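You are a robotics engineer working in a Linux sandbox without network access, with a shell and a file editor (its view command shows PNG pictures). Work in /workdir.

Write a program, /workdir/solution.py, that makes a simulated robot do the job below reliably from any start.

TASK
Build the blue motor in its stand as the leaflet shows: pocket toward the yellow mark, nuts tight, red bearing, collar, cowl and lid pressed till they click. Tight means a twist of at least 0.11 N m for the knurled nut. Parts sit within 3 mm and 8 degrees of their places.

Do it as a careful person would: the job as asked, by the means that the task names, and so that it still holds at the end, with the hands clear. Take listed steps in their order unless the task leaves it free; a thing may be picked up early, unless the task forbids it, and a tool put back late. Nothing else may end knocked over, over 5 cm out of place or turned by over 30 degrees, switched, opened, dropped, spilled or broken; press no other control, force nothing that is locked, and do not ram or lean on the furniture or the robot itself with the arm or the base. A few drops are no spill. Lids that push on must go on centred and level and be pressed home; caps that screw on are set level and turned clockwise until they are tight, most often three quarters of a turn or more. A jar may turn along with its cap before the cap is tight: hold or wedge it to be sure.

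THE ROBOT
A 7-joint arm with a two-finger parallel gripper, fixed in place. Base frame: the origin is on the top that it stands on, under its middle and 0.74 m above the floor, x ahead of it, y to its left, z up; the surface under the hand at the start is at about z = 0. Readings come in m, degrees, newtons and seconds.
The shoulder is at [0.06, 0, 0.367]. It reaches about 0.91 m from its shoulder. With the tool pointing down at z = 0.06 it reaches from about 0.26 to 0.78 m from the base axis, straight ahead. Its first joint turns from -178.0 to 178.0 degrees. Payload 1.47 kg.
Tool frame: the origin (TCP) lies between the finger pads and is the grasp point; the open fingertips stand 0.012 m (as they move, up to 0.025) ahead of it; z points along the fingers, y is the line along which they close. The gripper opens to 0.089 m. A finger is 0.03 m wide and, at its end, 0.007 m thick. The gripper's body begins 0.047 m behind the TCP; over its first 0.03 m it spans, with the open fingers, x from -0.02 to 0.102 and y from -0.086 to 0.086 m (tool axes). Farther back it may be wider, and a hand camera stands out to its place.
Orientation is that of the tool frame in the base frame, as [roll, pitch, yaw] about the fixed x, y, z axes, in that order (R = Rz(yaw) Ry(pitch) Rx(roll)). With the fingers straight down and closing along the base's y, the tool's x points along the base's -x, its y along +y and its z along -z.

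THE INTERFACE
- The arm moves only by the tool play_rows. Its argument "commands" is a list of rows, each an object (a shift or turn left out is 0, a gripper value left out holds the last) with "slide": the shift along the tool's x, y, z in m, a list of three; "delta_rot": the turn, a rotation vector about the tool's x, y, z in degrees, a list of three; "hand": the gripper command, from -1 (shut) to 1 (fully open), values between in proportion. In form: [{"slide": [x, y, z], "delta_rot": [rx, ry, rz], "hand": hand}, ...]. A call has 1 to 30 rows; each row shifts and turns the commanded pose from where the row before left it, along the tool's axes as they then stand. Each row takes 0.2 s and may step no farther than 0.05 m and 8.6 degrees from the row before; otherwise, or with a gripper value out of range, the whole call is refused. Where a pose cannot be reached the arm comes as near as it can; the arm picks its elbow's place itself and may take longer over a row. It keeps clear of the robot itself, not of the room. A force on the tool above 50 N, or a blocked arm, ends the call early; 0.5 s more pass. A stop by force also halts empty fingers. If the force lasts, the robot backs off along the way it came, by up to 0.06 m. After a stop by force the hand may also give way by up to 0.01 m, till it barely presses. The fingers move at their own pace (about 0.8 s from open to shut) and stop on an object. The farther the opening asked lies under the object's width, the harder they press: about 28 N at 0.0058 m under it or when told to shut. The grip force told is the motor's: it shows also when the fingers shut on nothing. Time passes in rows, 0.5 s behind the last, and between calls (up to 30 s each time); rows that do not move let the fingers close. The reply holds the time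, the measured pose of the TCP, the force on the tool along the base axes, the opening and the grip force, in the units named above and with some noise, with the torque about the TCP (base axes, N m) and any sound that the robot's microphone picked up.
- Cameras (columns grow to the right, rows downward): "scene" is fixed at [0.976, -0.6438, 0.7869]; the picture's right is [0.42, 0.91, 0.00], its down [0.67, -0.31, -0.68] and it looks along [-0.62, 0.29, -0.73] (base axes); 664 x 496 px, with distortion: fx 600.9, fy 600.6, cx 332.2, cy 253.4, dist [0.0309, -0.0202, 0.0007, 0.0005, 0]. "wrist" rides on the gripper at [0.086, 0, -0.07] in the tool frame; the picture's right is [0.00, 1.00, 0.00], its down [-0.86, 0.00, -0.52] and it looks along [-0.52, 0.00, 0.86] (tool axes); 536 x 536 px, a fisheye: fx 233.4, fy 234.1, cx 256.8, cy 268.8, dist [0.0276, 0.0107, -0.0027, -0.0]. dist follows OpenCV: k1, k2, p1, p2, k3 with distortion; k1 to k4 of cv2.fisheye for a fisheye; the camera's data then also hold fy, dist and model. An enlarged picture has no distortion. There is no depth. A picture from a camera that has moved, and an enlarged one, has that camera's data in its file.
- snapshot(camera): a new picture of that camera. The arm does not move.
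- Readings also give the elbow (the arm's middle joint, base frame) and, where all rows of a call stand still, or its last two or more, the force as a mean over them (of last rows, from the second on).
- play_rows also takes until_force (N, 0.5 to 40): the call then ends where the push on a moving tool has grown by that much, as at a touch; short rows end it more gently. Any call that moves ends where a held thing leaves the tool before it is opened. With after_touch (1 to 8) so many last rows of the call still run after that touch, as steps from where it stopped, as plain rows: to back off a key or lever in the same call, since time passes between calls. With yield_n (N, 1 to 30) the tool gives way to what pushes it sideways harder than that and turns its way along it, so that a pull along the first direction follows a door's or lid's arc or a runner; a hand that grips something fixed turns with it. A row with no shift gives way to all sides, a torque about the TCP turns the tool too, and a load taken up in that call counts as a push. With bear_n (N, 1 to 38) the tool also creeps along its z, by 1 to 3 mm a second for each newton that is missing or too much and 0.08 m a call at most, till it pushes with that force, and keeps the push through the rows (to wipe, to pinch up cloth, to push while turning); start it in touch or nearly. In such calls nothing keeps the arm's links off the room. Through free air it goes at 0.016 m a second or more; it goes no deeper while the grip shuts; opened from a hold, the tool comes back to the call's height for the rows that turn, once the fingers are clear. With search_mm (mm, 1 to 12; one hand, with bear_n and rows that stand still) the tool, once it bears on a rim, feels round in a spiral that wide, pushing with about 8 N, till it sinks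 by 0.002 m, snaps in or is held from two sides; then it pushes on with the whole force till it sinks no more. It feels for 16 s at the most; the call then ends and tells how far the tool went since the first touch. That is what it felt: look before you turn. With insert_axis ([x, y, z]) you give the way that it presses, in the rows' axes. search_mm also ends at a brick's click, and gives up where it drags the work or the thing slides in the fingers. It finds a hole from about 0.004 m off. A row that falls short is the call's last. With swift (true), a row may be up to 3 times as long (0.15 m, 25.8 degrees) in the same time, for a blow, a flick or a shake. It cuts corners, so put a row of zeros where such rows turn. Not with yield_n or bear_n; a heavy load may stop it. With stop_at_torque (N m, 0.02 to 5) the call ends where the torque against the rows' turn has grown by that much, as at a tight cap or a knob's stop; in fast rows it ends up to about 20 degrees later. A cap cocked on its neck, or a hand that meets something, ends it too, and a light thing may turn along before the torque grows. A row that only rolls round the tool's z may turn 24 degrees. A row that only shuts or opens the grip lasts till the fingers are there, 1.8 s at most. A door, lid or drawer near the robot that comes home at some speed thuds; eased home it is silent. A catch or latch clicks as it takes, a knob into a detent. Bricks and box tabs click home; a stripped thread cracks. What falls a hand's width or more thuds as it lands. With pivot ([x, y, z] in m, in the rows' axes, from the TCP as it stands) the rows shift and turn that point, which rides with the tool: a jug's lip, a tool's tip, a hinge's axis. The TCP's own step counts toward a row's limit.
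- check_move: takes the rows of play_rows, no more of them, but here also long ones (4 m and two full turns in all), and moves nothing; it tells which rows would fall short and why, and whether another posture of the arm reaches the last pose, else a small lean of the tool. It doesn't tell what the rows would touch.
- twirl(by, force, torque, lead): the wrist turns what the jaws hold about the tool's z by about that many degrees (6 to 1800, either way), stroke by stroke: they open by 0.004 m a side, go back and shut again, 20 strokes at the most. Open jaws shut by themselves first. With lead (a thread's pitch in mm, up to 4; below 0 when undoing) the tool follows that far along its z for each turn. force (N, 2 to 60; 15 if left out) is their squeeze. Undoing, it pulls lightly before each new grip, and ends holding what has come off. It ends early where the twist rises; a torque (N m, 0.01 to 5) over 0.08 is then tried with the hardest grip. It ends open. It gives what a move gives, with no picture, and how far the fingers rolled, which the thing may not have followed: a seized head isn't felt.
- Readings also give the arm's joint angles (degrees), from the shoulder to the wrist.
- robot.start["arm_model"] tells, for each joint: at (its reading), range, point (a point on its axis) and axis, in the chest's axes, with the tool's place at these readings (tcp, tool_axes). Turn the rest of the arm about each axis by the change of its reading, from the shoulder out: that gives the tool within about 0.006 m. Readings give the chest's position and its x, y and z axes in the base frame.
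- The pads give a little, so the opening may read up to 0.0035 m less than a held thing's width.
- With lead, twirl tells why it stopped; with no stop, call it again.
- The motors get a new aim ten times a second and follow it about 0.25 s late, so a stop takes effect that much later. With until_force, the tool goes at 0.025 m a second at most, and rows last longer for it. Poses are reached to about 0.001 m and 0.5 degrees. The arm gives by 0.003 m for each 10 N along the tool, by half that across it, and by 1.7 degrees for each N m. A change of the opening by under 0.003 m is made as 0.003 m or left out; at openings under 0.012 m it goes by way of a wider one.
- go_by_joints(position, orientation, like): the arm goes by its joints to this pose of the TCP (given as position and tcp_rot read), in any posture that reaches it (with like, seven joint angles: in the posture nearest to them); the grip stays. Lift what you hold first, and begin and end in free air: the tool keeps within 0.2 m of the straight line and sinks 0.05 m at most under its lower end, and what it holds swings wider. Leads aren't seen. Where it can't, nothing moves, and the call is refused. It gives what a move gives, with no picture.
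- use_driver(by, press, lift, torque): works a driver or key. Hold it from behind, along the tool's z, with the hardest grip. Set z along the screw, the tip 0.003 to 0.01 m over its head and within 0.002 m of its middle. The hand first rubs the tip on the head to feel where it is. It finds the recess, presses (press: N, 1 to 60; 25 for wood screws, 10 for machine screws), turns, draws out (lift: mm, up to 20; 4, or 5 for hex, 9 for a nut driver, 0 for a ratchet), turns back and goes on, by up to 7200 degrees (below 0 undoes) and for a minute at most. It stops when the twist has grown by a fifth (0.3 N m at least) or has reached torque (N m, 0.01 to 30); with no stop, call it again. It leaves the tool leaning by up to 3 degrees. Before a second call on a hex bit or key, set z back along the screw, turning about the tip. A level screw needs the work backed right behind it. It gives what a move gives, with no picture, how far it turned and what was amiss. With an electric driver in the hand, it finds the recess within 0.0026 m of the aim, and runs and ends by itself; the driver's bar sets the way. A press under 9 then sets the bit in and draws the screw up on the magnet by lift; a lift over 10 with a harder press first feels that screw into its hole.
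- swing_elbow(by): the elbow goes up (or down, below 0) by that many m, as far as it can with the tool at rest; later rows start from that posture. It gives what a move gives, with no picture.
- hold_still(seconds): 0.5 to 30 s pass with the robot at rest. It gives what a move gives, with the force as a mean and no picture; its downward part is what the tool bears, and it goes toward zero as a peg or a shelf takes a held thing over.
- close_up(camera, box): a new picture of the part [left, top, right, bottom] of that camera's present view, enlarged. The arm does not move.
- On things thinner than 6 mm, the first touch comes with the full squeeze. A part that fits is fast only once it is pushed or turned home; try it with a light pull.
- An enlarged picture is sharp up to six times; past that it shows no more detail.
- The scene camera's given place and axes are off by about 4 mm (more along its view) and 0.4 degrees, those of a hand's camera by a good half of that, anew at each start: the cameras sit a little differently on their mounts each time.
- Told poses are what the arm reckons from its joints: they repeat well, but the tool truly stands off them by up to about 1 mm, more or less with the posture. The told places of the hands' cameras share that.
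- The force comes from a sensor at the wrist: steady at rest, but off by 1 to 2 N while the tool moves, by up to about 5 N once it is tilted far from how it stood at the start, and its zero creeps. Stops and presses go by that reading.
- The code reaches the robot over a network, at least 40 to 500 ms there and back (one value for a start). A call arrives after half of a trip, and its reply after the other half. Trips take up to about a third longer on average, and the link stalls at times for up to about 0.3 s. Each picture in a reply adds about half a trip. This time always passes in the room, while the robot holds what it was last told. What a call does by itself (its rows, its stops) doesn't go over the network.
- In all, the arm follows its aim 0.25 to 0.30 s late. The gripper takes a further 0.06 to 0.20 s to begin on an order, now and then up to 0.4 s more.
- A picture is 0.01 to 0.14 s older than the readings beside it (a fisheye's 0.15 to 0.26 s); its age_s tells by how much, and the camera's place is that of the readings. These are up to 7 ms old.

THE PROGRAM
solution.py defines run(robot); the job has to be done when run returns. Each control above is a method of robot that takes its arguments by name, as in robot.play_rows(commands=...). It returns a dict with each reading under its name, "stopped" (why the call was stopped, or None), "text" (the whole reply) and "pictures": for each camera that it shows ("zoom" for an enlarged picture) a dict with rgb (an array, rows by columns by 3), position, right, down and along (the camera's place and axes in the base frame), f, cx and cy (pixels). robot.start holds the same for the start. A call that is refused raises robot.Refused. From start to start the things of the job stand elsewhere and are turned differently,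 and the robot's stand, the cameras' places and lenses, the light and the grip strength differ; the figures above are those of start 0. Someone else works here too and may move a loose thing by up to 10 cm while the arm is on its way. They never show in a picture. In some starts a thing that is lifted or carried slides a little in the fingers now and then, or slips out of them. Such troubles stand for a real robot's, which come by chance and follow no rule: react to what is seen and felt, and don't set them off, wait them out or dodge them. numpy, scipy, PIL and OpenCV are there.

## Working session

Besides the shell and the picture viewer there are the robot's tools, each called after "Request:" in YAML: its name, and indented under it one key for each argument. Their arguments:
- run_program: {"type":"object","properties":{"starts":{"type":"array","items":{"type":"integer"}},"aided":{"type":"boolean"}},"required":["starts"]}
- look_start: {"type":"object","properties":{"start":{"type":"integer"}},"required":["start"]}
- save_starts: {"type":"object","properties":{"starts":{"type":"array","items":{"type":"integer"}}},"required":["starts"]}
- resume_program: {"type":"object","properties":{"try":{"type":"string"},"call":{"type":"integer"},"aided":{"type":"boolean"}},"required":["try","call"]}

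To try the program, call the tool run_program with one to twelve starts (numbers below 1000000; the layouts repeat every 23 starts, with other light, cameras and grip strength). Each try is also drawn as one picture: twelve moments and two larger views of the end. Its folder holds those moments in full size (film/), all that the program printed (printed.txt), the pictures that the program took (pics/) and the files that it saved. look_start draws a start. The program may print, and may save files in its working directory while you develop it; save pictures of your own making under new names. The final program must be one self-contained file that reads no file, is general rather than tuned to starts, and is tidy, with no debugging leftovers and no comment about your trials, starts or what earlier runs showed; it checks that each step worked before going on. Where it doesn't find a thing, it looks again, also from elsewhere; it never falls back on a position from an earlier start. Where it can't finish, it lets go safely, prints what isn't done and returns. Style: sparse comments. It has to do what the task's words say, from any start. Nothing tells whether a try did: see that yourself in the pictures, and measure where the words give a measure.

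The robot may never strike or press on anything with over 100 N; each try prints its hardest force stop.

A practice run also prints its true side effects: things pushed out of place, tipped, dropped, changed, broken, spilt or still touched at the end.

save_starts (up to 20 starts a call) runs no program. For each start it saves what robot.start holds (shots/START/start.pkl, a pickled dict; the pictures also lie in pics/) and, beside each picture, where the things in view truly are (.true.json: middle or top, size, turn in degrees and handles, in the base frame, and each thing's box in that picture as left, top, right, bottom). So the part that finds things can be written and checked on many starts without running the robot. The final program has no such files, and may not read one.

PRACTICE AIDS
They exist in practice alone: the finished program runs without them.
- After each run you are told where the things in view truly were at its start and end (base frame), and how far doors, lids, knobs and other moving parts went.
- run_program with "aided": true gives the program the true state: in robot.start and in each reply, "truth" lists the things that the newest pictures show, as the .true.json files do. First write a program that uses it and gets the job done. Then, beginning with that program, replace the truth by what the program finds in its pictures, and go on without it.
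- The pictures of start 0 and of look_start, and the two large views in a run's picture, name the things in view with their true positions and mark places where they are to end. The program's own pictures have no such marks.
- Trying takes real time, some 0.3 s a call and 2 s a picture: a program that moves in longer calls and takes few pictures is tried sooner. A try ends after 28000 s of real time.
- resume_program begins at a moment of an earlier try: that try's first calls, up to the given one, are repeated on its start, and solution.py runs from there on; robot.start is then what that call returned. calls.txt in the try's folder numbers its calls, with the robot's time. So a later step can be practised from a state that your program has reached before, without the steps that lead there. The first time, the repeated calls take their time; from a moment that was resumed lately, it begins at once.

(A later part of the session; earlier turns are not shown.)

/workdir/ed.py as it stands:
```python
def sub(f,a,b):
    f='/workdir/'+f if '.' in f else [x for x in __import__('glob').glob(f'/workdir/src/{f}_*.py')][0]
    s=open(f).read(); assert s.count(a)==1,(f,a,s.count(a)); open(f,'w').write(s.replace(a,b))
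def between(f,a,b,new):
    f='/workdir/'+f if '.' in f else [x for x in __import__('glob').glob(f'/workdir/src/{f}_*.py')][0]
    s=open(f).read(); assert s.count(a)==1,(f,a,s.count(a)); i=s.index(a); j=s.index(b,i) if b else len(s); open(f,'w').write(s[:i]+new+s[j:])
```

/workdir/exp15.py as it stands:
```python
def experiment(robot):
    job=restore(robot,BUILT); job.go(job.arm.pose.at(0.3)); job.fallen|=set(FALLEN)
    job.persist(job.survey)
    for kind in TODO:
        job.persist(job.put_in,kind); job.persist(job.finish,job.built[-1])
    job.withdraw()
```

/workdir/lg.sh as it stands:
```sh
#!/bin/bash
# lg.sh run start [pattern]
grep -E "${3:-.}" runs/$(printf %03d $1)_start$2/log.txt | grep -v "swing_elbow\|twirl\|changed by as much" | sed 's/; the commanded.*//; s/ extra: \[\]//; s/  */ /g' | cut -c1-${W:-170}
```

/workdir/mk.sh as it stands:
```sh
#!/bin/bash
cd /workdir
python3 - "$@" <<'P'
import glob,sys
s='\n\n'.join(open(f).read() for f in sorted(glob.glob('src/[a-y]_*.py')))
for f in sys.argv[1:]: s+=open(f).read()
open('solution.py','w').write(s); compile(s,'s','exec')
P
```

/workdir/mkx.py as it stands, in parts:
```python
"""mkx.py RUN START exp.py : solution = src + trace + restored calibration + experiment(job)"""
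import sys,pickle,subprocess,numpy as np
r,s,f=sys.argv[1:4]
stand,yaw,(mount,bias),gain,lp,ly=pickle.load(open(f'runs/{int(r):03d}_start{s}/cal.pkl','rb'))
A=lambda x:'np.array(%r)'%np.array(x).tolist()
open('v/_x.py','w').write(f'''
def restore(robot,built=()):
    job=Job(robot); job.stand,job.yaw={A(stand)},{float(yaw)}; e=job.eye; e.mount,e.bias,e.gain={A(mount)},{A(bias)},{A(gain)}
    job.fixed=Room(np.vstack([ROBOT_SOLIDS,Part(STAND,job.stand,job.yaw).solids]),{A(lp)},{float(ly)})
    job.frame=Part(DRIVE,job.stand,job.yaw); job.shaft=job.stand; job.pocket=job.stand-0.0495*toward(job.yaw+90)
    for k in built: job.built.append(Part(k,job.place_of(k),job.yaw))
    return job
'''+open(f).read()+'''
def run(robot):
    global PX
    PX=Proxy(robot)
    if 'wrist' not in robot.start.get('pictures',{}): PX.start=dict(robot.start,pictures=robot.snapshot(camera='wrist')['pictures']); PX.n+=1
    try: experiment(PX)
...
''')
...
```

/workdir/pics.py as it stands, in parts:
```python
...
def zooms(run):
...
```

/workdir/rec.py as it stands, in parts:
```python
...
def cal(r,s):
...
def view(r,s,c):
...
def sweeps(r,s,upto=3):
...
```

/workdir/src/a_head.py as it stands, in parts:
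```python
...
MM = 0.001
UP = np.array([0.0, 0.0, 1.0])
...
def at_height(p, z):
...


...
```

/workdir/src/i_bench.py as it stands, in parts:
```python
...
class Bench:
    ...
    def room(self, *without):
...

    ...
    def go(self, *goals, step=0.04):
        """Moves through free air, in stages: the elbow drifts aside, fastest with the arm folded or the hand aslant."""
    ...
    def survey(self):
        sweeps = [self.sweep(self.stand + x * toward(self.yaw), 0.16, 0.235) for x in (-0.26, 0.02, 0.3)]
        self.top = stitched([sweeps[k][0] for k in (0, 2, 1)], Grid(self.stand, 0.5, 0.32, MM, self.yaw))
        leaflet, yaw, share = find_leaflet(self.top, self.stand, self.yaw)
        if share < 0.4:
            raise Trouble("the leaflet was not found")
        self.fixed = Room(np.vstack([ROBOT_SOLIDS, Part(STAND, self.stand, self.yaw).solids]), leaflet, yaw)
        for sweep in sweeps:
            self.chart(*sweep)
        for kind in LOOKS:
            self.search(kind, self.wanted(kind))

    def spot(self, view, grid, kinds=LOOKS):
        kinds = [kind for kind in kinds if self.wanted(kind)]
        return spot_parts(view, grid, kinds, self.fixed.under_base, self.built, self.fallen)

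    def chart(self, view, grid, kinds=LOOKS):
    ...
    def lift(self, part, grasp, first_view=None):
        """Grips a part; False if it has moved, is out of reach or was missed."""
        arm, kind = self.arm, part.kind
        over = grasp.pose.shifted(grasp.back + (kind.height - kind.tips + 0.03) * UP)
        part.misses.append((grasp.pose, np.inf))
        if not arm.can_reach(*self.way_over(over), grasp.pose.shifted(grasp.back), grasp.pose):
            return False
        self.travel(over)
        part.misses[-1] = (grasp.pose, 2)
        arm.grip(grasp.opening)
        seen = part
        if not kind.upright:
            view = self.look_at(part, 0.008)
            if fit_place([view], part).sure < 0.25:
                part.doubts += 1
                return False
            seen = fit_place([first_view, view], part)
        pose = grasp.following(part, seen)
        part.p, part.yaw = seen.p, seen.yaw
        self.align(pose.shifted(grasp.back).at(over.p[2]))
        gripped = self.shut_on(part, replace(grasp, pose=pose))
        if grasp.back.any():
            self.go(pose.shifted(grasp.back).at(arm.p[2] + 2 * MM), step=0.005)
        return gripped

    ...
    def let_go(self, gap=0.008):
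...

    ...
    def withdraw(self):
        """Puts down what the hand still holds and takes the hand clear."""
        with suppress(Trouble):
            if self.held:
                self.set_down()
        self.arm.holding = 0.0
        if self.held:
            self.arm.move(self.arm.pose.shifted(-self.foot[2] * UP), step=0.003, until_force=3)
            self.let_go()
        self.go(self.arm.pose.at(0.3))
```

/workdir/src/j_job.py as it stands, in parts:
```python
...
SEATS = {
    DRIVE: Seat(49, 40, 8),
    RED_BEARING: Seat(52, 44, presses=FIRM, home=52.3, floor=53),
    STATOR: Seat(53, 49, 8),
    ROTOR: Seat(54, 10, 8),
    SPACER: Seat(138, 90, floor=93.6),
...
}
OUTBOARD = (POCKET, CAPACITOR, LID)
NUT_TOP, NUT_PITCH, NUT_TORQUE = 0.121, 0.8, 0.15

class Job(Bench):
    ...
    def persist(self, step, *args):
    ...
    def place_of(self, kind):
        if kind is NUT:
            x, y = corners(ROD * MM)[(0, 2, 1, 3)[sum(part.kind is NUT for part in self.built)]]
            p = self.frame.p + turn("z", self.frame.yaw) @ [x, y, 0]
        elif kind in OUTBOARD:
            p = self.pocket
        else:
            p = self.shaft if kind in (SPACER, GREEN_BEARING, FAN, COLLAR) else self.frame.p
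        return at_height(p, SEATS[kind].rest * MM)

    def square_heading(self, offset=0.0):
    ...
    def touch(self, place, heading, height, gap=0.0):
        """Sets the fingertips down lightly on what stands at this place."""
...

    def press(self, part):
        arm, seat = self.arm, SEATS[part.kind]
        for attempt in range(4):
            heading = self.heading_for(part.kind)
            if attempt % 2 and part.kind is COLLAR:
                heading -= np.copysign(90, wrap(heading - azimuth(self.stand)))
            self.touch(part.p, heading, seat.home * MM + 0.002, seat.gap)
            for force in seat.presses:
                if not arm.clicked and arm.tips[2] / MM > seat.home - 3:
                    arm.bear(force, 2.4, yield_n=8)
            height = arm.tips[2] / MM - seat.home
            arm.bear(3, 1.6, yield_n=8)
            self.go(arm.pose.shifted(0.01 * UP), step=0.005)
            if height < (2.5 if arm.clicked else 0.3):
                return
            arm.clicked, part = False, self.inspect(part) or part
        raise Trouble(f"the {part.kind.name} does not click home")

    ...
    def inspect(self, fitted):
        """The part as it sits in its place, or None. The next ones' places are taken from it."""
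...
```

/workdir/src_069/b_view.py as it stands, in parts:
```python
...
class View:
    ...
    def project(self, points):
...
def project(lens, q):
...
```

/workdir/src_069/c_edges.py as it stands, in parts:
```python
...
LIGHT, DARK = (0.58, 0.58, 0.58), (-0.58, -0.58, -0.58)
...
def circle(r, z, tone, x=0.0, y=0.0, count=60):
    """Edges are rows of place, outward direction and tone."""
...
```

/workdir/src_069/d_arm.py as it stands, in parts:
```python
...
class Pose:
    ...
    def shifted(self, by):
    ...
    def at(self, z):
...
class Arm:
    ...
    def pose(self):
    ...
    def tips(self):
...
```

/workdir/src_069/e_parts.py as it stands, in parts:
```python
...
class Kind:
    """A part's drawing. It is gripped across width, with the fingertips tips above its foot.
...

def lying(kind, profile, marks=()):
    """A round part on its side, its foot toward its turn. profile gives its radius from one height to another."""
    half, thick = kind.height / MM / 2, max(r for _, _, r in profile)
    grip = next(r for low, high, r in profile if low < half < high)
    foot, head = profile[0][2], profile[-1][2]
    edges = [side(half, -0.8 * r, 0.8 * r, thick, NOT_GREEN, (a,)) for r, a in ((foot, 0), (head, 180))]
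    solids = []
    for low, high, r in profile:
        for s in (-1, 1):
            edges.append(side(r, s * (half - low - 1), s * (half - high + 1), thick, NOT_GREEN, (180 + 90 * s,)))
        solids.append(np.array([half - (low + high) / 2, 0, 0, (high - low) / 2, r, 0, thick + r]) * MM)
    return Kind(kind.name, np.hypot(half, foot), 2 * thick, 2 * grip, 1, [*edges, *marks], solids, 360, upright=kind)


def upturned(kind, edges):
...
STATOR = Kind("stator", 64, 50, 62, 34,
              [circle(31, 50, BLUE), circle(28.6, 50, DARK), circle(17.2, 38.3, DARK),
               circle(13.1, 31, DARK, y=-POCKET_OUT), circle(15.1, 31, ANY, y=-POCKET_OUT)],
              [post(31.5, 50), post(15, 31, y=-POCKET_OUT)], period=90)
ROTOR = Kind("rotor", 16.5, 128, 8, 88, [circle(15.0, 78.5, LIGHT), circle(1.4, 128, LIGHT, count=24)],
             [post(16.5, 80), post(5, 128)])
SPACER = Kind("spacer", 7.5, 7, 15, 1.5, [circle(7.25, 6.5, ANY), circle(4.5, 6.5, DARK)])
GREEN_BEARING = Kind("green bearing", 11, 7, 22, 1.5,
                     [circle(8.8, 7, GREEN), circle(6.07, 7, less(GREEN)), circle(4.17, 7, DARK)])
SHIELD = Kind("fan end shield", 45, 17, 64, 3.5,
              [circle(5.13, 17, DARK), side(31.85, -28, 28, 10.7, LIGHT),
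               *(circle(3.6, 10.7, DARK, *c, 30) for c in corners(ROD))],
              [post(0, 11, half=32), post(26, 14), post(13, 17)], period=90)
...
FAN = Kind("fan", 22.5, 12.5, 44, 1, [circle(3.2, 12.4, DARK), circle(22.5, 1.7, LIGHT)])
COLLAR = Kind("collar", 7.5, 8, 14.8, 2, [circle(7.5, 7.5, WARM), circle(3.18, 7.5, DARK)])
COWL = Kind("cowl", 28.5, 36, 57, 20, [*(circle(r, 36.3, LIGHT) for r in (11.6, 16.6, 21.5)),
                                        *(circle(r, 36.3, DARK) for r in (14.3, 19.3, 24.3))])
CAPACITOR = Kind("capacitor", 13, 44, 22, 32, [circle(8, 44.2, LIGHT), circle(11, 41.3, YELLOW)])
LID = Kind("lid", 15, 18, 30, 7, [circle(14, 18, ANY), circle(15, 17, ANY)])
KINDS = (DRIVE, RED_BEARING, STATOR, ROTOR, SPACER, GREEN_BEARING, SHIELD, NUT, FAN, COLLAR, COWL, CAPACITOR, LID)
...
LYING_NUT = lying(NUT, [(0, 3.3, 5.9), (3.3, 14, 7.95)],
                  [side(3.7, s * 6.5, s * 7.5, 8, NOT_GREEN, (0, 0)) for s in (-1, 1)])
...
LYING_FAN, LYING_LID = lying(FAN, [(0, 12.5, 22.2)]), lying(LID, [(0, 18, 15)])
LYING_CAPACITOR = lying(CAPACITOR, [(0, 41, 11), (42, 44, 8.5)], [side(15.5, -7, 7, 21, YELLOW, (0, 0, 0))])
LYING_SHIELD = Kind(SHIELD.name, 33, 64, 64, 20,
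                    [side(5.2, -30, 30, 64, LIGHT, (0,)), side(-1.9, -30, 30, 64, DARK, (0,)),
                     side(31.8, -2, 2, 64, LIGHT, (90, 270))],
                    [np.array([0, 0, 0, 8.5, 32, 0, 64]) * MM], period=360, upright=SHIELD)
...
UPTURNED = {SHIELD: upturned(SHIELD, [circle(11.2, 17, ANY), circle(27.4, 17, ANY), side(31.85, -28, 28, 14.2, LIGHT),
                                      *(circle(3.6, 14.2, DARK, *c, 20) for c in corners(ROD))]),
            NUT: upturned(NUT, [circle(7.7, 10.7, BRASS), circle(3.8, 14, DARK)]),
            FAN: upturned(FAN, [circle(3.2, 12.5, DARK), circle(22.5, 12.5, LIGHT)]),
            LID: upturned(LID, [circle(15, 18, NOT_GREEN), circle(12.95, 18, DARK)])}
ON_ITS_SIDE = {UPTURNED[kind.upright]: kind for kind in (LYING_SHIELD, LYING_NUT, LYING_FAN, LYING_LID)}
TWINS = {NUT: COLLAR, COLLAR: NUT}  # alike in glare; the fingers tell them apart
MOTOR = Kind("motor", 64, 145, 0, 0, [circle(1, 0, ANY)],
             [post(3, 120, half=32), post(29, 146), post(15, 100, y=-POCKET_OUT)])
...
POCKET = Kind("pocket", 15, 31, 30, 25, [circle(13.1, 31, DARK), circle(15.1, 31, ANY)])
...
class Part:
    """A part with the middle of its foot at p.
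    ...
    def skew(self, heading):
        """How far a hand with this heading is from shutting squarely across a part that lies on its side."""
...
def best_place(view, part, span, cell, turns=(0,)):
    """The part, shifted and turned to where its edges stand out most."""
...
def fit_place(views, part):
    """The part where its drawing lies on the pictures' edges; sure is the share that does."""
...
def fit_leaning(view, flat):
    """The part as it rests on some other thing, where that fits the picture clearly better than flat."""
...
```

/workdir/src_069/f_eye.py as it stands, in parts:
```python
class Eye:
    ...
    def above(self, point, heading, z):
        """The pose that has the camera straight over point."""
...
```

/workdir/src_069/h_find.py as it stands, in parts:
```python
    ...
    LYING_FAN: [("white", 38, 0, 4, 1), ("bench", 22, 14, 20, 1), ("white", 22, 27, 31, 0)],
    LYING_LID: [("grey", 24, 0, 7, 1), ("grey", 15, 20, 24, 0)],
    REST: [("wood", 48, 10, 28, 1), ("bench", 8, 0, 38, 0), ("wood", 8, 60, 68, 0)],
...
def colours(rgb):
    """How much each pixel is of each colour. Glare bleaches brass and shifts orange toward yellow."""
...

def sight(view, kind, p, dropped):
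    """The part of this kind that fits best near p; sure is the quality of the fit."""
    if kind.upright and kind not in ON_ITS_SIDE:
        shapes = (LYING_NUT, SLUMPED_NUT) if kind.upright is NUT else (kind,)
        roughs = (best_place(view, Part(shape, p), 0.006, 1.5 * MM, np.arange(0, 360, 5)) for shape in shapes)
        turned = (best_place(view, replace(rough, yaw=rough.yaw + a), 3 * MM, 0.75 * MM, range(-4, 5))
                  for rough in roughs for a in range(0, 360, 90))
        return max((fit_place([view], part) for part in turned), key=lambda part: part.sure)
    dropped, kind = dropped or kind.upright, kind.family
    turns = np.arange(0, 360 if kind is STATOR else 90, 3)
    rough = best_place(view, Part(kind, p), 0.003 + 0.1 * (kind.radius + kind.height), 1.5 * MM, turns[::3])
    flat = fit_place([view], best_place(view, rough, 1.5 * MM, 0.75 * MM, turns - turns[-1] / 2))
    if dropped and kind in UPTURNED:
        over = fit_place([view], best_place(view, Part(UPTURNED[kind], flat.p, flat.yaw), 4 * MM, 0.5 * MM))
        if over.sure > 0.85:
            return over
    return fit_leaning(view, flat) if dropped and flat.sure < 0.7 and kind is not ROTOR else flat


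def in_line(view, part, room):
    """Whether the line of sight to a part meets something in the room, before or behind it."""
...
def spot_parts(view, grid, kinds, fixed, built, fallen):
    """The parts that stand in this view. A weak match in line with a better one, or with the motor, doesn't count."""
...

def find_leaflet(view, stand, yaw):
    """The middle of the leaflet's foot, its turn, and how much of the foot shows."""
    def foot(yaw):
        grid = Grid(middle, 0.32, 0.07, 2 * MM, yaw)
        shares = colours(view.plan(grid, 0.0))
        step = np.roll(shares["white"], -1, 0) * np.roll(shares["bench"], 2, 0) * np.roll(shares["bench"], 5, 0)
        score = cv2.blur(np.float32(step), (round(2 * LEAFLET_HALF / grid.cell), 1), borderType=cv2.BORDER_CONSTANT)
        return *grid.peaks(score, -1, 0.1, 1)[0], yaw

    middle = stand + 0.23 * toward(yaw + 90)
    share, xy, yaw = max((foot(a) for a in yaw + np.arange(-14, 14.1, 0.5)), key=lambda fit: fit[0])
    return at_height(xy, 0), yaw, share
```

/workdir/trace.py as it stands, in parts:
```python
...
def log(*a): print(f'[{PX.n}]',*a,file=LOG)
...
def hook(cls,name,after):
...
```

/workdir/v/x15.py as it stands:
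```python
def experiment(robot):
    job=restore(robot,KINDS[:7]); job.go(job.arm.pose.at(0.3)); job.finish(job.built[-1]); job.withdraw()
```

View /workdir/v/a.png

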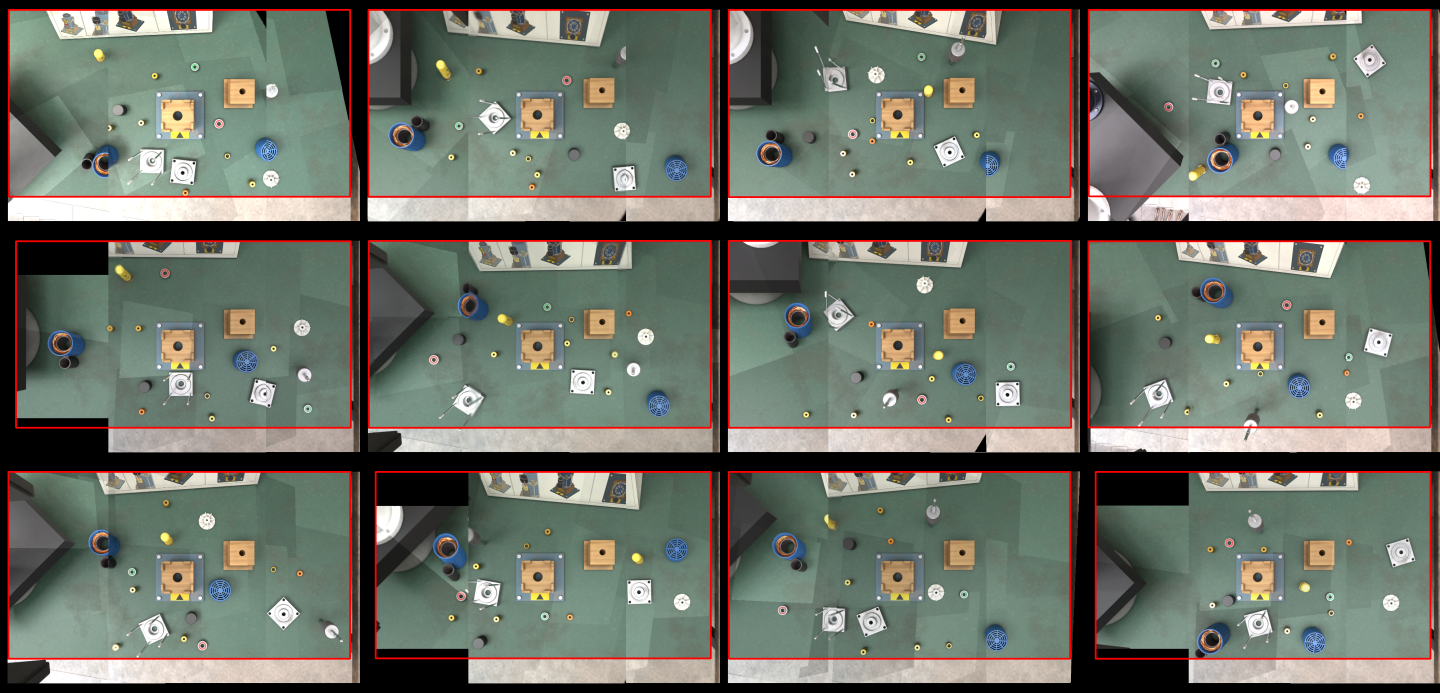

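```bash
cd /workdir && cat > v/e1.py <<'EOF'
from ed import *
sub('e','def lying(kind, profile, marks=()):','def lying(kind, profile, marks=(), tips=1):')
sub('e','''    return Kind(kind.name, np.hypot(half, foot), 2 * thick, 2 * grip, 1, [*edges, *marks], solids, 360, upright=kind)''',
'''    return Kind(kind.name, np.hypot(half, foot), 2 * thick, 2 * grip, tips, [*edges, *marks], solids, 360, upright=kind)''')
sub('e','''LYING_CAPACITOR = lying(''','''LYING_COWL = lying(COWL, [(0, 36, 28.5)], tips=13)
LYING_CAPACITOR = lying(''')
sub('e','''            LID: upturned(LID,''','''            COWL: upturned(COWL, [circle(28.5, 36, LIGHT), circle(26.8, 36, DARK),
                                  circle(11.6, 1.5, LIGHT, count=30), circle(14.3, 1.5, DARK, count=30)]),
            LID: upturned(LID,''')
sub('e','(LYING_SHIELD, LYING_NUT, LYING_FAN, LYING_LID)}','(LYING_SHIELD, LYING_NUT, LYING_FAN, LYING_COWL, LYING_LID)}')
sub('h','''    LYING_LID: [''','''    LYING_COWL: [("blue", 50, 0, 14, 1), ("blue", 28, 38, 44, 0)],
    LYING_LID: [''')
between('h','''    dropped, kind = dropped or kind.upright, kind.family''','''    return fit_leaning(view, flat) if''','''    dropped, kind = dropped or kind.upright, kind.family
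    flat = sight_standing(view, kind, p)
    if dropped and kind in UPTURNED:
        over = sight_standing(view, UPTURNED[kind], p)
        if over.sure > min(0.85, flat.sure + 0.35):
            return over
''')
sub('h','''def sight(view, kind, p, dropped):''','''def sight_standing(view, kind, p):
    turns = np.arange(0, 360 if kind is STATOR else 90, 3)
    rough = best_place(view, Part(kind, p), 0.003 + 0.1 * (kind.radius + kind.height), 1.5 * MM, turns[::3])
    return fit_place([view], best_place(view, rough, 1.5 * MM, 0.75 * MM, turns - turns[-1] / 2))


def sight(view, kind, p, dropped):''')
sub('h','''def find_leaflet(view, stand, yaw):''','''def bench_outline(top):
    """The lowest and highest pixel of the bench in a picture from straight above."""
    green = np.uint8(cv2.blur(np.float32(colours(top.rgb)["bench"]), (9, 9)) > 0.7)
    outline = max(cv2.findContours(green, cv2.RETR_EXTERNAL, cv2.CHAIN_APPROX_SIMPLE)[0], key=cv2.contourArea)[:, 0]
    return outline.min(0), outline.max(0)


def find_leaflet(view, stand, yaw):''')
sub('i','''        leaflet, yaw, share = find_leaflet(''','''        self.outline = bench_outline(self.top)
        leaflet, yaw, share = find_leaflet(''')
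sub('i','''        return spot_parts(view, grid, kinds, self.fixed.under_base, self.built, self.fallen)
''','''        parts = spot_parts(view, grid, kinds, self.fixed.under_base, self.built, self.fallen)
        return [part for part in parts if not part.kind.upright or self.on_bench(part.p)]

    def on_bench(self, p):
        (low, high), pixel = self.outline, self.top.project(at_height(p, 0))
        return min(*(pixel - low), *(high - pixel)) > 12
''')
sub('i','''            if fit_place([view], part).sure < 0.25:
                part.doubts += 1
                return False
            seen = fit_place([first_view, view], part)
''','''            if fit_place([view], part).sure > 0.25:
                seen = fit_place([first_view, view], part)
            elif not in_line(view, part, self.room(part)):
                part.doubts += 1
                return False
''')
sub('j','''        if self.held:
            self.let_go()
        if SEATS[kind].presses:
            self.press(part)
        if self.inspect(part) is None:
''','''        there = self.let_go() if self.held else kind not in (ROTOR, *ON_SHAFT) or self.feels(part)
        if there and SEATS[kind].presses:
            self.press(part)
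        if not (there and self.inspect(part)):
''')
sub('j','''self.shaft if kind in (SPACER, GREEN_BEARING, FAN, COLLAR) else''','''self.shaft if kind in ON_SHAFT else''')
sub('j','''OUTBOARD = (POCKET, CAPACITOR, LID)
''','''ON_SHAFT = (SPACER, GREEN_BEARING, FAN, COLLAR)
OUTBOARD = (POCKET, CAPACITOR, LID)
''')
sub('j','''    def press(self, part):''','''    def feels(self, part):
        """Whether the fingertips find the part's top. From above, the rings round the shaft look much alike."""
        top = part.p[2] + part.kind.height
        self.touch(part.p, self.square_heading(), top, 0.011 * (part.kind in ON_SHAFT))
        found = self.arm.tips[2] > top - 0.0035
        self.go(self.arm.pose.shifted(0.01 * UP), step=0.005)
        return found

    def press(self, part):''')
EOF
PYTHONPATH=. python3 v/e1.py && ./mk.sh trace.py && awk 'length>120' src/*.py; cat > v/t71.py <<'EOF'
from rec import *
p=np.array([0.756,0.306,0])
for c in (762,809,810):
    v=view(70,1031,c)
    for k in (COWL,UPTURNED[COWL]):
        s=sight_standing(v,k,p); print(c,s.p,s.sure)
stand,yaw,mount,gain,fixed=cal(70,1031)
for v,g in list(sweeps(70,1031,40))[3:12]:
    print([(x.kind is COWL,x.p.round(3).tolist(),round(x.sure,2)) for x in spot_parts(v,g,[COWL,LYING_COWL],fixed,[Part(MOTOR,stand,yaw)],{COWL})])
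EOF
PYTHONPATH=.:$PYTHONPATH python3 v/t71.py;  ./lg.sh 70 1035 | sed -n 66,71p
```

```text
        if abs(arm.opening - grasp.width) > (0.75 if kind.family in TWINS and part.skew(pose.heading) < 8 else 4.5) * MM:
762 [0.752 0.308 0.   ] 0.2611111111111111
762 [0.755 0.306 0.   ] 0.9222222222222223
809 [0.755 0.314 0.   ] 0.1527777777777778
809 [0.755 0.305 0.   ] 0.6111111111111112
810 [0.748 0.309 0.   ] 0.25277777777777777
810 [0.755 0.305 0.   ] 0.8111111111111111
[(True, [0.755, 0.306, 0.0], np.float64(0.88))]
[]
[]
[]
[]
[(True, [0.755, 0.305, 0.0], np.float64(0.77))]
[(True, [0.755, 0.306, 0.0], np.float64(0.61))]
[]
[]
[341] in hand space d [0.4 0.2 0. ] q 0.73 [ 221.2 -142.2 0. ] w 14.9 
[341] via [ 220.4 -141.7] [ 60. -120.] [-0.8 -1.3]
[346] in hand space d [0.2 0.6 0. ] q 0.66 [ -0.2 0.2 151.4] w 14.9 
[351] bear 5 yield_n foot [ 0.7 -1.5 92.8] w 14.9 [-0.43, 0.37, 0.92]
[356] locate spacer [ 0.9 -0.9 90. ] yaw 0.3 q 1.00 
[356] DONE spacer t 644 shaft [ 0.5 -1. 0. ]
```

```bash
cd /workdir && cat > v/e1.py <<'EOF'
from ed import *
sub('j','top - 0.0035','top - 0.002')
sub('i','''        if abs(arm.opening - grasp.width) > (0.75 if kind.family in TWINS and part.skew(pose.heading) < 8 else 4.5) * MM:
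''','''        play = 0.75 if kind.family in TWINS and part.skew(pose.heading) < 8 else 4.5
        if abs(arm.opening - grasp.width) > play * MM:
''')
EOF
PYTHONPATH=. python3 v/e1.py; cat >> trace.py <<'EOF'
hook(Job,'feels',lambda s,r,p:log('feels',p.kind.name,r))
EOF
(echo "BUILT=[*KINDS[:7],NUT,NUT,NUT,NUT,FAN,COLLAR]; FALLEN=[COWL]; TODO=[COWL]"; cat exp15.py) > v/x15.py; python3 mkx.py 70 1031 v/x15.py
```

```text
(no output)
```

Request:
resume_program:
  try: "070_start1031"
  call: 764

```text
start 1031: the program ran to its end; ended at 2218 s after 182 calls; force stops 0; side effects: none; picture: runs/071_start1031/film.png
truly, at the start (base frame, m): drive end shield middle [0.484, 0.125, 0.04], turned 118.0 degrees; blue motor stator middle [0.369, 0.22, 0.025], turned -130.0 degrees; cage rotor middle [0.643, 0.571, 0.064], turned 169.0 degrees; bearing spacer middle [0.409, 0.349, 0.004], turned -150.0 degrees; green sealed bearing middle [0.62, 0.404, 0.004], turned -30.0 degrees; fan end shield middle [0.609, 0.239, 0.009], turned -117.0 degrees; cooling fan middle [0.464, 0.518, 0.006], turned -23.0 degrees; little yellow capacitor middle [0.395, 0.452, 0.022], turned 100.0 degrees; red sealed bearing middle [0.377, 0.401, 0.004], turned -106.0 degrees; knurled nut middle [0.44, 0.253, 0.007], turned 146.0 degrees; knurled nut middle [0.731, 0.277, 0.007], turned -77.0 degrees; knurled nut middle [0.385, 0.298, 0.007], turned 36.0 degrees; knurled nut middle [0.685, 0.26, 0.007], turned 69.0 degrees; fan collar middle [0.672, 0.392, 0.004], turned 60.0 degrees; blue fan cowl middle [0.712, 0.522, 0.018], turned -19.0 degrees; pocket lid middle [0.368, 0.083, 0.009], turned -45.0 degrees
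truly, at the end (base frame, m): drive end shield middle [0.513, 0.336, 0.08], turned 135.0 degrees; blue motor stator middle [0.524, 0.324, 0.074], turned 44.0 degrees; fan end shield middle [0.513, 0.336, 0.105], turned -46.0 degrees; cooling fan middle [0.513, 0.336, 0.121], turned -30.0 degrees; little yellow capacitor middle [0.395, 0.452, 0.022], turned 100.0 degrees; knurled nut middle [0.513, 0.374, 0.114], turned 124.0 degrees; knurled nut middle [0.55, 0.336, 0.114], turned -81.0 degrees; knurled nut middle [0.513, 0.299, 0.114], turned 28.0 degrees; knurled nut middle [0.476, 0.336, 0.114], turned 66.0 degrees; fan collar middle [0.513, 0.336, 0.131], turned 74.0 degrees; blue fan cowl middle [0.513, 0.336, 0.125], turned 43.0 degrees; pocket lid middle [0.368, 0.083, 0.009], turned -45.0 degrees; leaflet middle [0.222, 0.484, 0.133], turned 46.0 degrees; rotor rest middle [0.583, 0.491, 0.024], turned 45.0 degrees
```

```bash
cd /workdir && ./lg.sh 71 1031 | tail -32; cat > v/x16.py <<'EOF'
def experiment(robot):
    job=restore(robot,KINDS[:5]); job.go(job.arm.pose.at(0.3)); job.fallen|={GREEN_BEARING}
    job.inspect(job.built[-1])
    job.feels(job.built[-1]); job.feels(Part(GREEN_BEARING,job.place_of(GREEN_BEARING))); job.feels(job.built[-2])
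    job.persist(job.survey)
    for kind in (GREEN_BEARING,SHIELD):
        job.persist(job.put_in,kind); job.persist(job.finish,job.built[-1])
        if kind is GREEN_BEARING: job.feels(job.built[-1])
    for kind in (FAN,COLLAR):
        job.feels(Part(kind,job.place_of(kind)))
        job.persist(job.put_in,kind); job.let_go(); job.persist(job.finish,job.built[-1])
    job.withdraw()
EOF
python3 mkx.py 70 1035 v/x16.py
```

```text
[28] sweep [300. 0. 0.]
[36] sweep [-260. 100. 0.]
[43] sweep [ 20. 100. 0.]
[50] sweep [300. 100. 0.]
[58] sweep [-260. -120. 0.]
[65] sweep [ 20. -120. 0.]
[72] sweep [ 300. -120. 0.]
[79] sweep [-380. 0. 0.]
[86] sweep [-120. -0. 0.]
[93] sweep [160. -0. 0.]
[100] sweep [400. 0. 0.]
[100] survey [512.7 335.3 0. ] 44.8 mount [ 0.8 1.8 0.4 4.7 -0.1 2.5] [-1.3 -0.4 0. 0. 0.2 0. ] gain [0.91, 0.88, 0.86] lid:0.65 rotor:1.00 capac:0.87 cowl:0.75
[105] measure cowl UPTURNED [ 151.2 -192.1 0. ] 0.97 
[113] lift cowl [ 151.2 -192.1 0. ] cost 0.0 tilt 60 roll 0 w 56.9 [-15.4 0. 26.2] 
[114] via [ 137.4 -186.3] [ 137.4 -186.3] [ -37.3 -153.5]
[124] set_down [ -45. -149.8 0. ]
[134] lift cowl [ -45. -149.8 0. ] cost 0.0 tilt 60 roll -0 w 56.9 [-24.6 0. 31.9] 
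[135] via [ -58.9 -143.5] [ -58.9 -143.5] [ -37. -153.6]
[145] set_down [ -45. -149.5 0. ]
[150] measure cowl [ -46. -149.5 0. ] 1.00 
[159] lift cowl [ -45.9 -149.4 0. ] cost 0.3 tilt 0 roll -20 w 56.9 [-0.4 -0. 41.6] 
[161] in hand cowl d [0.8 0. 0. ] q 0.93 [ -46.3 -149.8 -0. ] w 56.9 
[161] via [ -46.1 -150.1] [ -30. -120.] [0.4 0. ]
[165] in hand cowl d [ 1.3 -0. 0. ] q 0.90 [ -0.4 -0.3 152.4] w 56.9 
[167] bear 5 yield_n foot [ 0.7 0.3 108.6] w 56.9 [0.84, 0.31, 1.69]
[174] bear 4 yield_n tips [ 0.9 0.1 144.1] w 0.0 [0.55, 0.27, 2.47]
[175] bear 15 yield_n tips [ 1.4 -0.3 143.5] w 0.0 [-3.2, -2.85, 14.04]
[176] * play_rows {'bear_n': 20, 'yield_n': 8} mean force: [-4.63, -3.65, 19.23] | heard: snap
[176] bear 20 yield_n tips [ 1. 0.4 142.6] w 0.0 [-4.63, -3.65, 19.23]
[177] bear 3 yield_n tips [ 0.6 0.5 142.9] w 0.0 [2.47, 1.28, 4.98]
[181] locate cowl [ 0.3 0.6 107. ] yaw 0.0 q 0.93 
[181] DONE cowl t 2215 shaft [0. 0. 0.]
```

Request:
resume_program:
  try: "070_start1035"
  call: 407

```text
start 1035: the program ran to its end; ended at 1233 s after 289 calls; force stops 0; side effects: none; picture: runs/072_start1035/film.png
truly, at the start (base frame, m): drive end shield middle [0.232, -0.139, 0.04], turned 130.0 degrees; blue motor stator middle [0.117, -0.186, 0.025], turned -27.0 degrees; cage rotor middle [0.388, -0.349, 0.064], turned -56.0 degrees; bearing spacer middle [0.622, -0.367, 0.004], turned -162.0 degrees; green sealed bearing middle [0.708, -0.28, 0.004], turned 99.0 degrees; fan end shield middle [0.7, -0.354, 0.009], turned -89.0 degrees; cooling fan middle [0.468, -0.056, 0.006], turned -32.0 degrees; little yellow capacitor middle [0.503, -0.25, 0.022], turned 134.0 degrees; red sealed bearing middle [0.46, -0.371, 0.004],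 turned -106.0 degrees; knurled nut middle [0.487, -0.313, 0.007], turned -172.0 degrees; knurled nut middle [0.277, -0.411, 0.007], turned 16.0 degrees; knurled nut middle [0.532, -0.424, 0.007], turned -74.0 degrees; knurled nut middle [0.141, -0.415, 0.007], turned -118.0 degrees; fan collar middle [0.323, -0.165, 0.004], turned 43.0 degrees; blue fan cowl middle [0.571, -0.299, 0.018], turned -66.0 degrees; pocket lid middle [0.285, -0.31, 0.009], turned 15.0 degrees
truly, at the end (base frame, m): drive end shield middle [0.401, -0.225, 0.08], turned 90.0 degrees; blue motor stator middle [0.401, -0.242, 0.074], turned 0.0 degrees; cage rotor middle [0.401, -0.226, 0.074], turned -4.0 degrees; fan end shield middle [0.401, -0.226, 0.105], turned -90.0 degrees; cooling fan middle [0.401, -0.226, 0.121], turned -24.0 degrees; little yellow capacitor middle [0.503, -0.25, 0.022], turned 134.0 degrees; knurled nut middle [0.487, -0.313, 0.007], turned -172.0 degrees; knurled nut middle [0.277, -0.411, 0.007], turned 16.0 degrees; knurled nut middle [0.532, -0.424, 0.007], turned -74.0 degrees; knurled nut middle [0.141, -0.415, 0.007], turned -118.0 degrees; fan collar middle [0.401, -0.226, 0.131], turned 75.0 degrees; blue fan cowl middle [0.571, -0.299, 0.018], turned -66.0 degrees; pocket lid middle [0.285, -0.31, 0.009], turned 15.0 degrees; rotor rest middle [0.56, -0.165, 0.024], turned 0.0 degrees; leaflet middle [0.363, 0.099, 0.133], turned -3.0 degrees
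```

```bash
cd /workdir && ./lg.sh 72 1035 | grep -v "sweep\|via\|in hand" | cut -c1-130
```

```text
[5] locate spacer [ 0.8 -1. 90. ] yaw 0.0 q 0.93 
[11] bear 4 yield_n tips [ 0.2 -1. 96.4] w 10.8 [-1.01, 0.73, 2.8]
[12] feels spacer True
[20] bear 4 yield_n tips [ 1. -1.5 96.4] w 10.8 [-0.76, 0.51, 1.43]
[21] feels green bearing False
[27] bear 4 yield_n tips [ 0.8 -0.2 137.5] w 0.0 [-0.69, 0.35, 2.64]
[28] feels rotor True
[59] survey [ 400.3 -224.8 0. ] 0.0 mount [ 0.5 -2. -0.3 -1. 5.3 -1.5] [-0.5 1.1 0. -0.8 -0.7 0. ] gain [1.19, 1.08, 1.07] knurl:0
[64] measure green bearing [111. 38.8 0. ] 0.82 extra: [('green', 0.5, [-49.0, -28.0]), ('green', 0.61, [121.0, 218.0]), ('green',
[73] lift green bearing [111. 38.8 0. ] cost 6.9 tilt 0 roll 20 w 22.1 [11.7 0. 26.2] 
[79] set_down [134.8 150.2 0. ]
[84] measure green bearing [136. 150.5 0. ] 1.00 extra: [('green', 0.5, [-49.0, -28.0]), ('green', 0.55, [162.0, 216.0]), ('green'
[96] lift green bearing [136. 150.4 0. ] cost 0.0 tilt 0 roll 0 w 22.1 [ 0.3 -0. 26.5] 
[104] bear 5 yield_n foot [ 1. -1.2 97.3] w 22.1 [-0.56, 0.36, 1.07]
[109] locate green bearing [ 0.9 -1.1 97. ] yaw -0.0 q 0.81 
[109] DONE green bearing t 913 shaft [ 0.3 -1.1 0. ]
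[115] bear 4 yield_n tips [ 0.6 -1.5 103.6] w 10.8 [-1.0, 0.74, 2.78]
[116] feels green bearing True
[121] measure fan end shield [ 300. -128.9 0. ] 0.97 
[130] lift fan end shield [ 300. -128.9 0. ] cost 2.8 tilt 10 roll 30 w 64.1 [-6.4 0. 24.8] 
[135] set_down [269.8 -14.7 0. ]
[140] measure fan end shield [269.6 -15.1 0. ] 1.00 
[152] lift fan end shield [269.6 -15.2 0. ] cost 0.5 tilt 0 roll 30 w 64.1 [ 0.1 0. 23.7] 
[164] bear 8 yield_n foot [ 0.6 -0.9 96.4] w 64.1 [-1.13, -0.21, 3.47]
[169] locate fan end shield [ 0.5 -0.5 96. ] yaw 0.2 q 0.90 
[173] locate pocket [ 1. -49.5 49. ] yaw 0.2 q 1.00 
[173] DONE fan end shield t 1033 shaft [ 0.7 -0.9 0. ]
[180] bear 4 yield_n tips [ 0.5 -0.6 115.6] w 11.3 [-0.28, 0.24, 0.26]
[181] feels fan False
[186] measure fan [ 68.2 169.5 0. ] 0.93 
[196] lift fan [ 68.2 169.5 0. ] cost 0.0 tilt 0 roll 0 w 42.5 [ 0.1 0. 24.4] 
[207] bear 5 yield_n foot [ 1.4 -1.3 114.8] w 42.5 [-0.41, 0.49, 1.86]
[216] bear 4 yield_n tips [ 1. -1.5 126.4] w 10.8 [-0.26, 0.52, 2.63]
[217] feels fan True
[220] locate fan [ 0.4 -1. 114.7] yaw 0.2 q 0.76 
[220] DONE fan t 1116 shaft [ 0.7 -1. 0. ]
[230] bear 4 yield_n tips [ 1.3 -1.4 126.4] w 10.8 [-0.45, 0.47, 1.23]
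[231] feels collar False
[237] measure collar [-74.5 120.4 0. ] 0.98 
[249] lift collar [-74.4 119.9 0. ] cost 0.0 tilt 0 roll 0 w 14.9 [ 0.2 -0. 26.9] 
[259] bear 5 yield_n foot [ 1.6 -1.8 128. ] w 14.9 [-0.68, 0.6, 2.87]
[270] bear 4 yield_n tips [ 1. -1.8 135.5] w 10.8 [-0.6, 0.83, 2.79]
[271] feels collar True
[280] bear 4 yield_n tips [ 1.6 -1.7 135.7] w 7.7 [-0.7, 0.72, 2.64]
[281] bear 15 yield_n tips [ 3.8 -2.9 135.6] w 7.7 [-2.77, 2.21, 14.29]
[282] bear 20 yield_n tips [ 3.9 -3.2 135.4] w 7.9 [-4.49, 3.26, 19.71]
[283] * play_rows {'bear_n': 25, 'yield_n': 8} mean force: [-6.52, 4.75, 24.65] | heard: snap
[283] bear 25 yield_n tips [ 3.5 -3.2 134.5] w 7.9 [-6.52, 4.75, 24.65]
[284] bear 3 yield_n tips [ 1.2 -1.6 134.9] w 7.9 [-1.02, 1.1, 4.72]
[288] locate collar [ 0.3 -1.1 127. ] yaw 0.2 q 0.63 
[288] DONE collar t 1230 shaft [ 0.7 -1. 0. ]
```

```bash
cd /workdir && rm -rf src_072 && cp -r src src_072 && ./mk.sh trace.py stress.py
```

```text
(no output)
```

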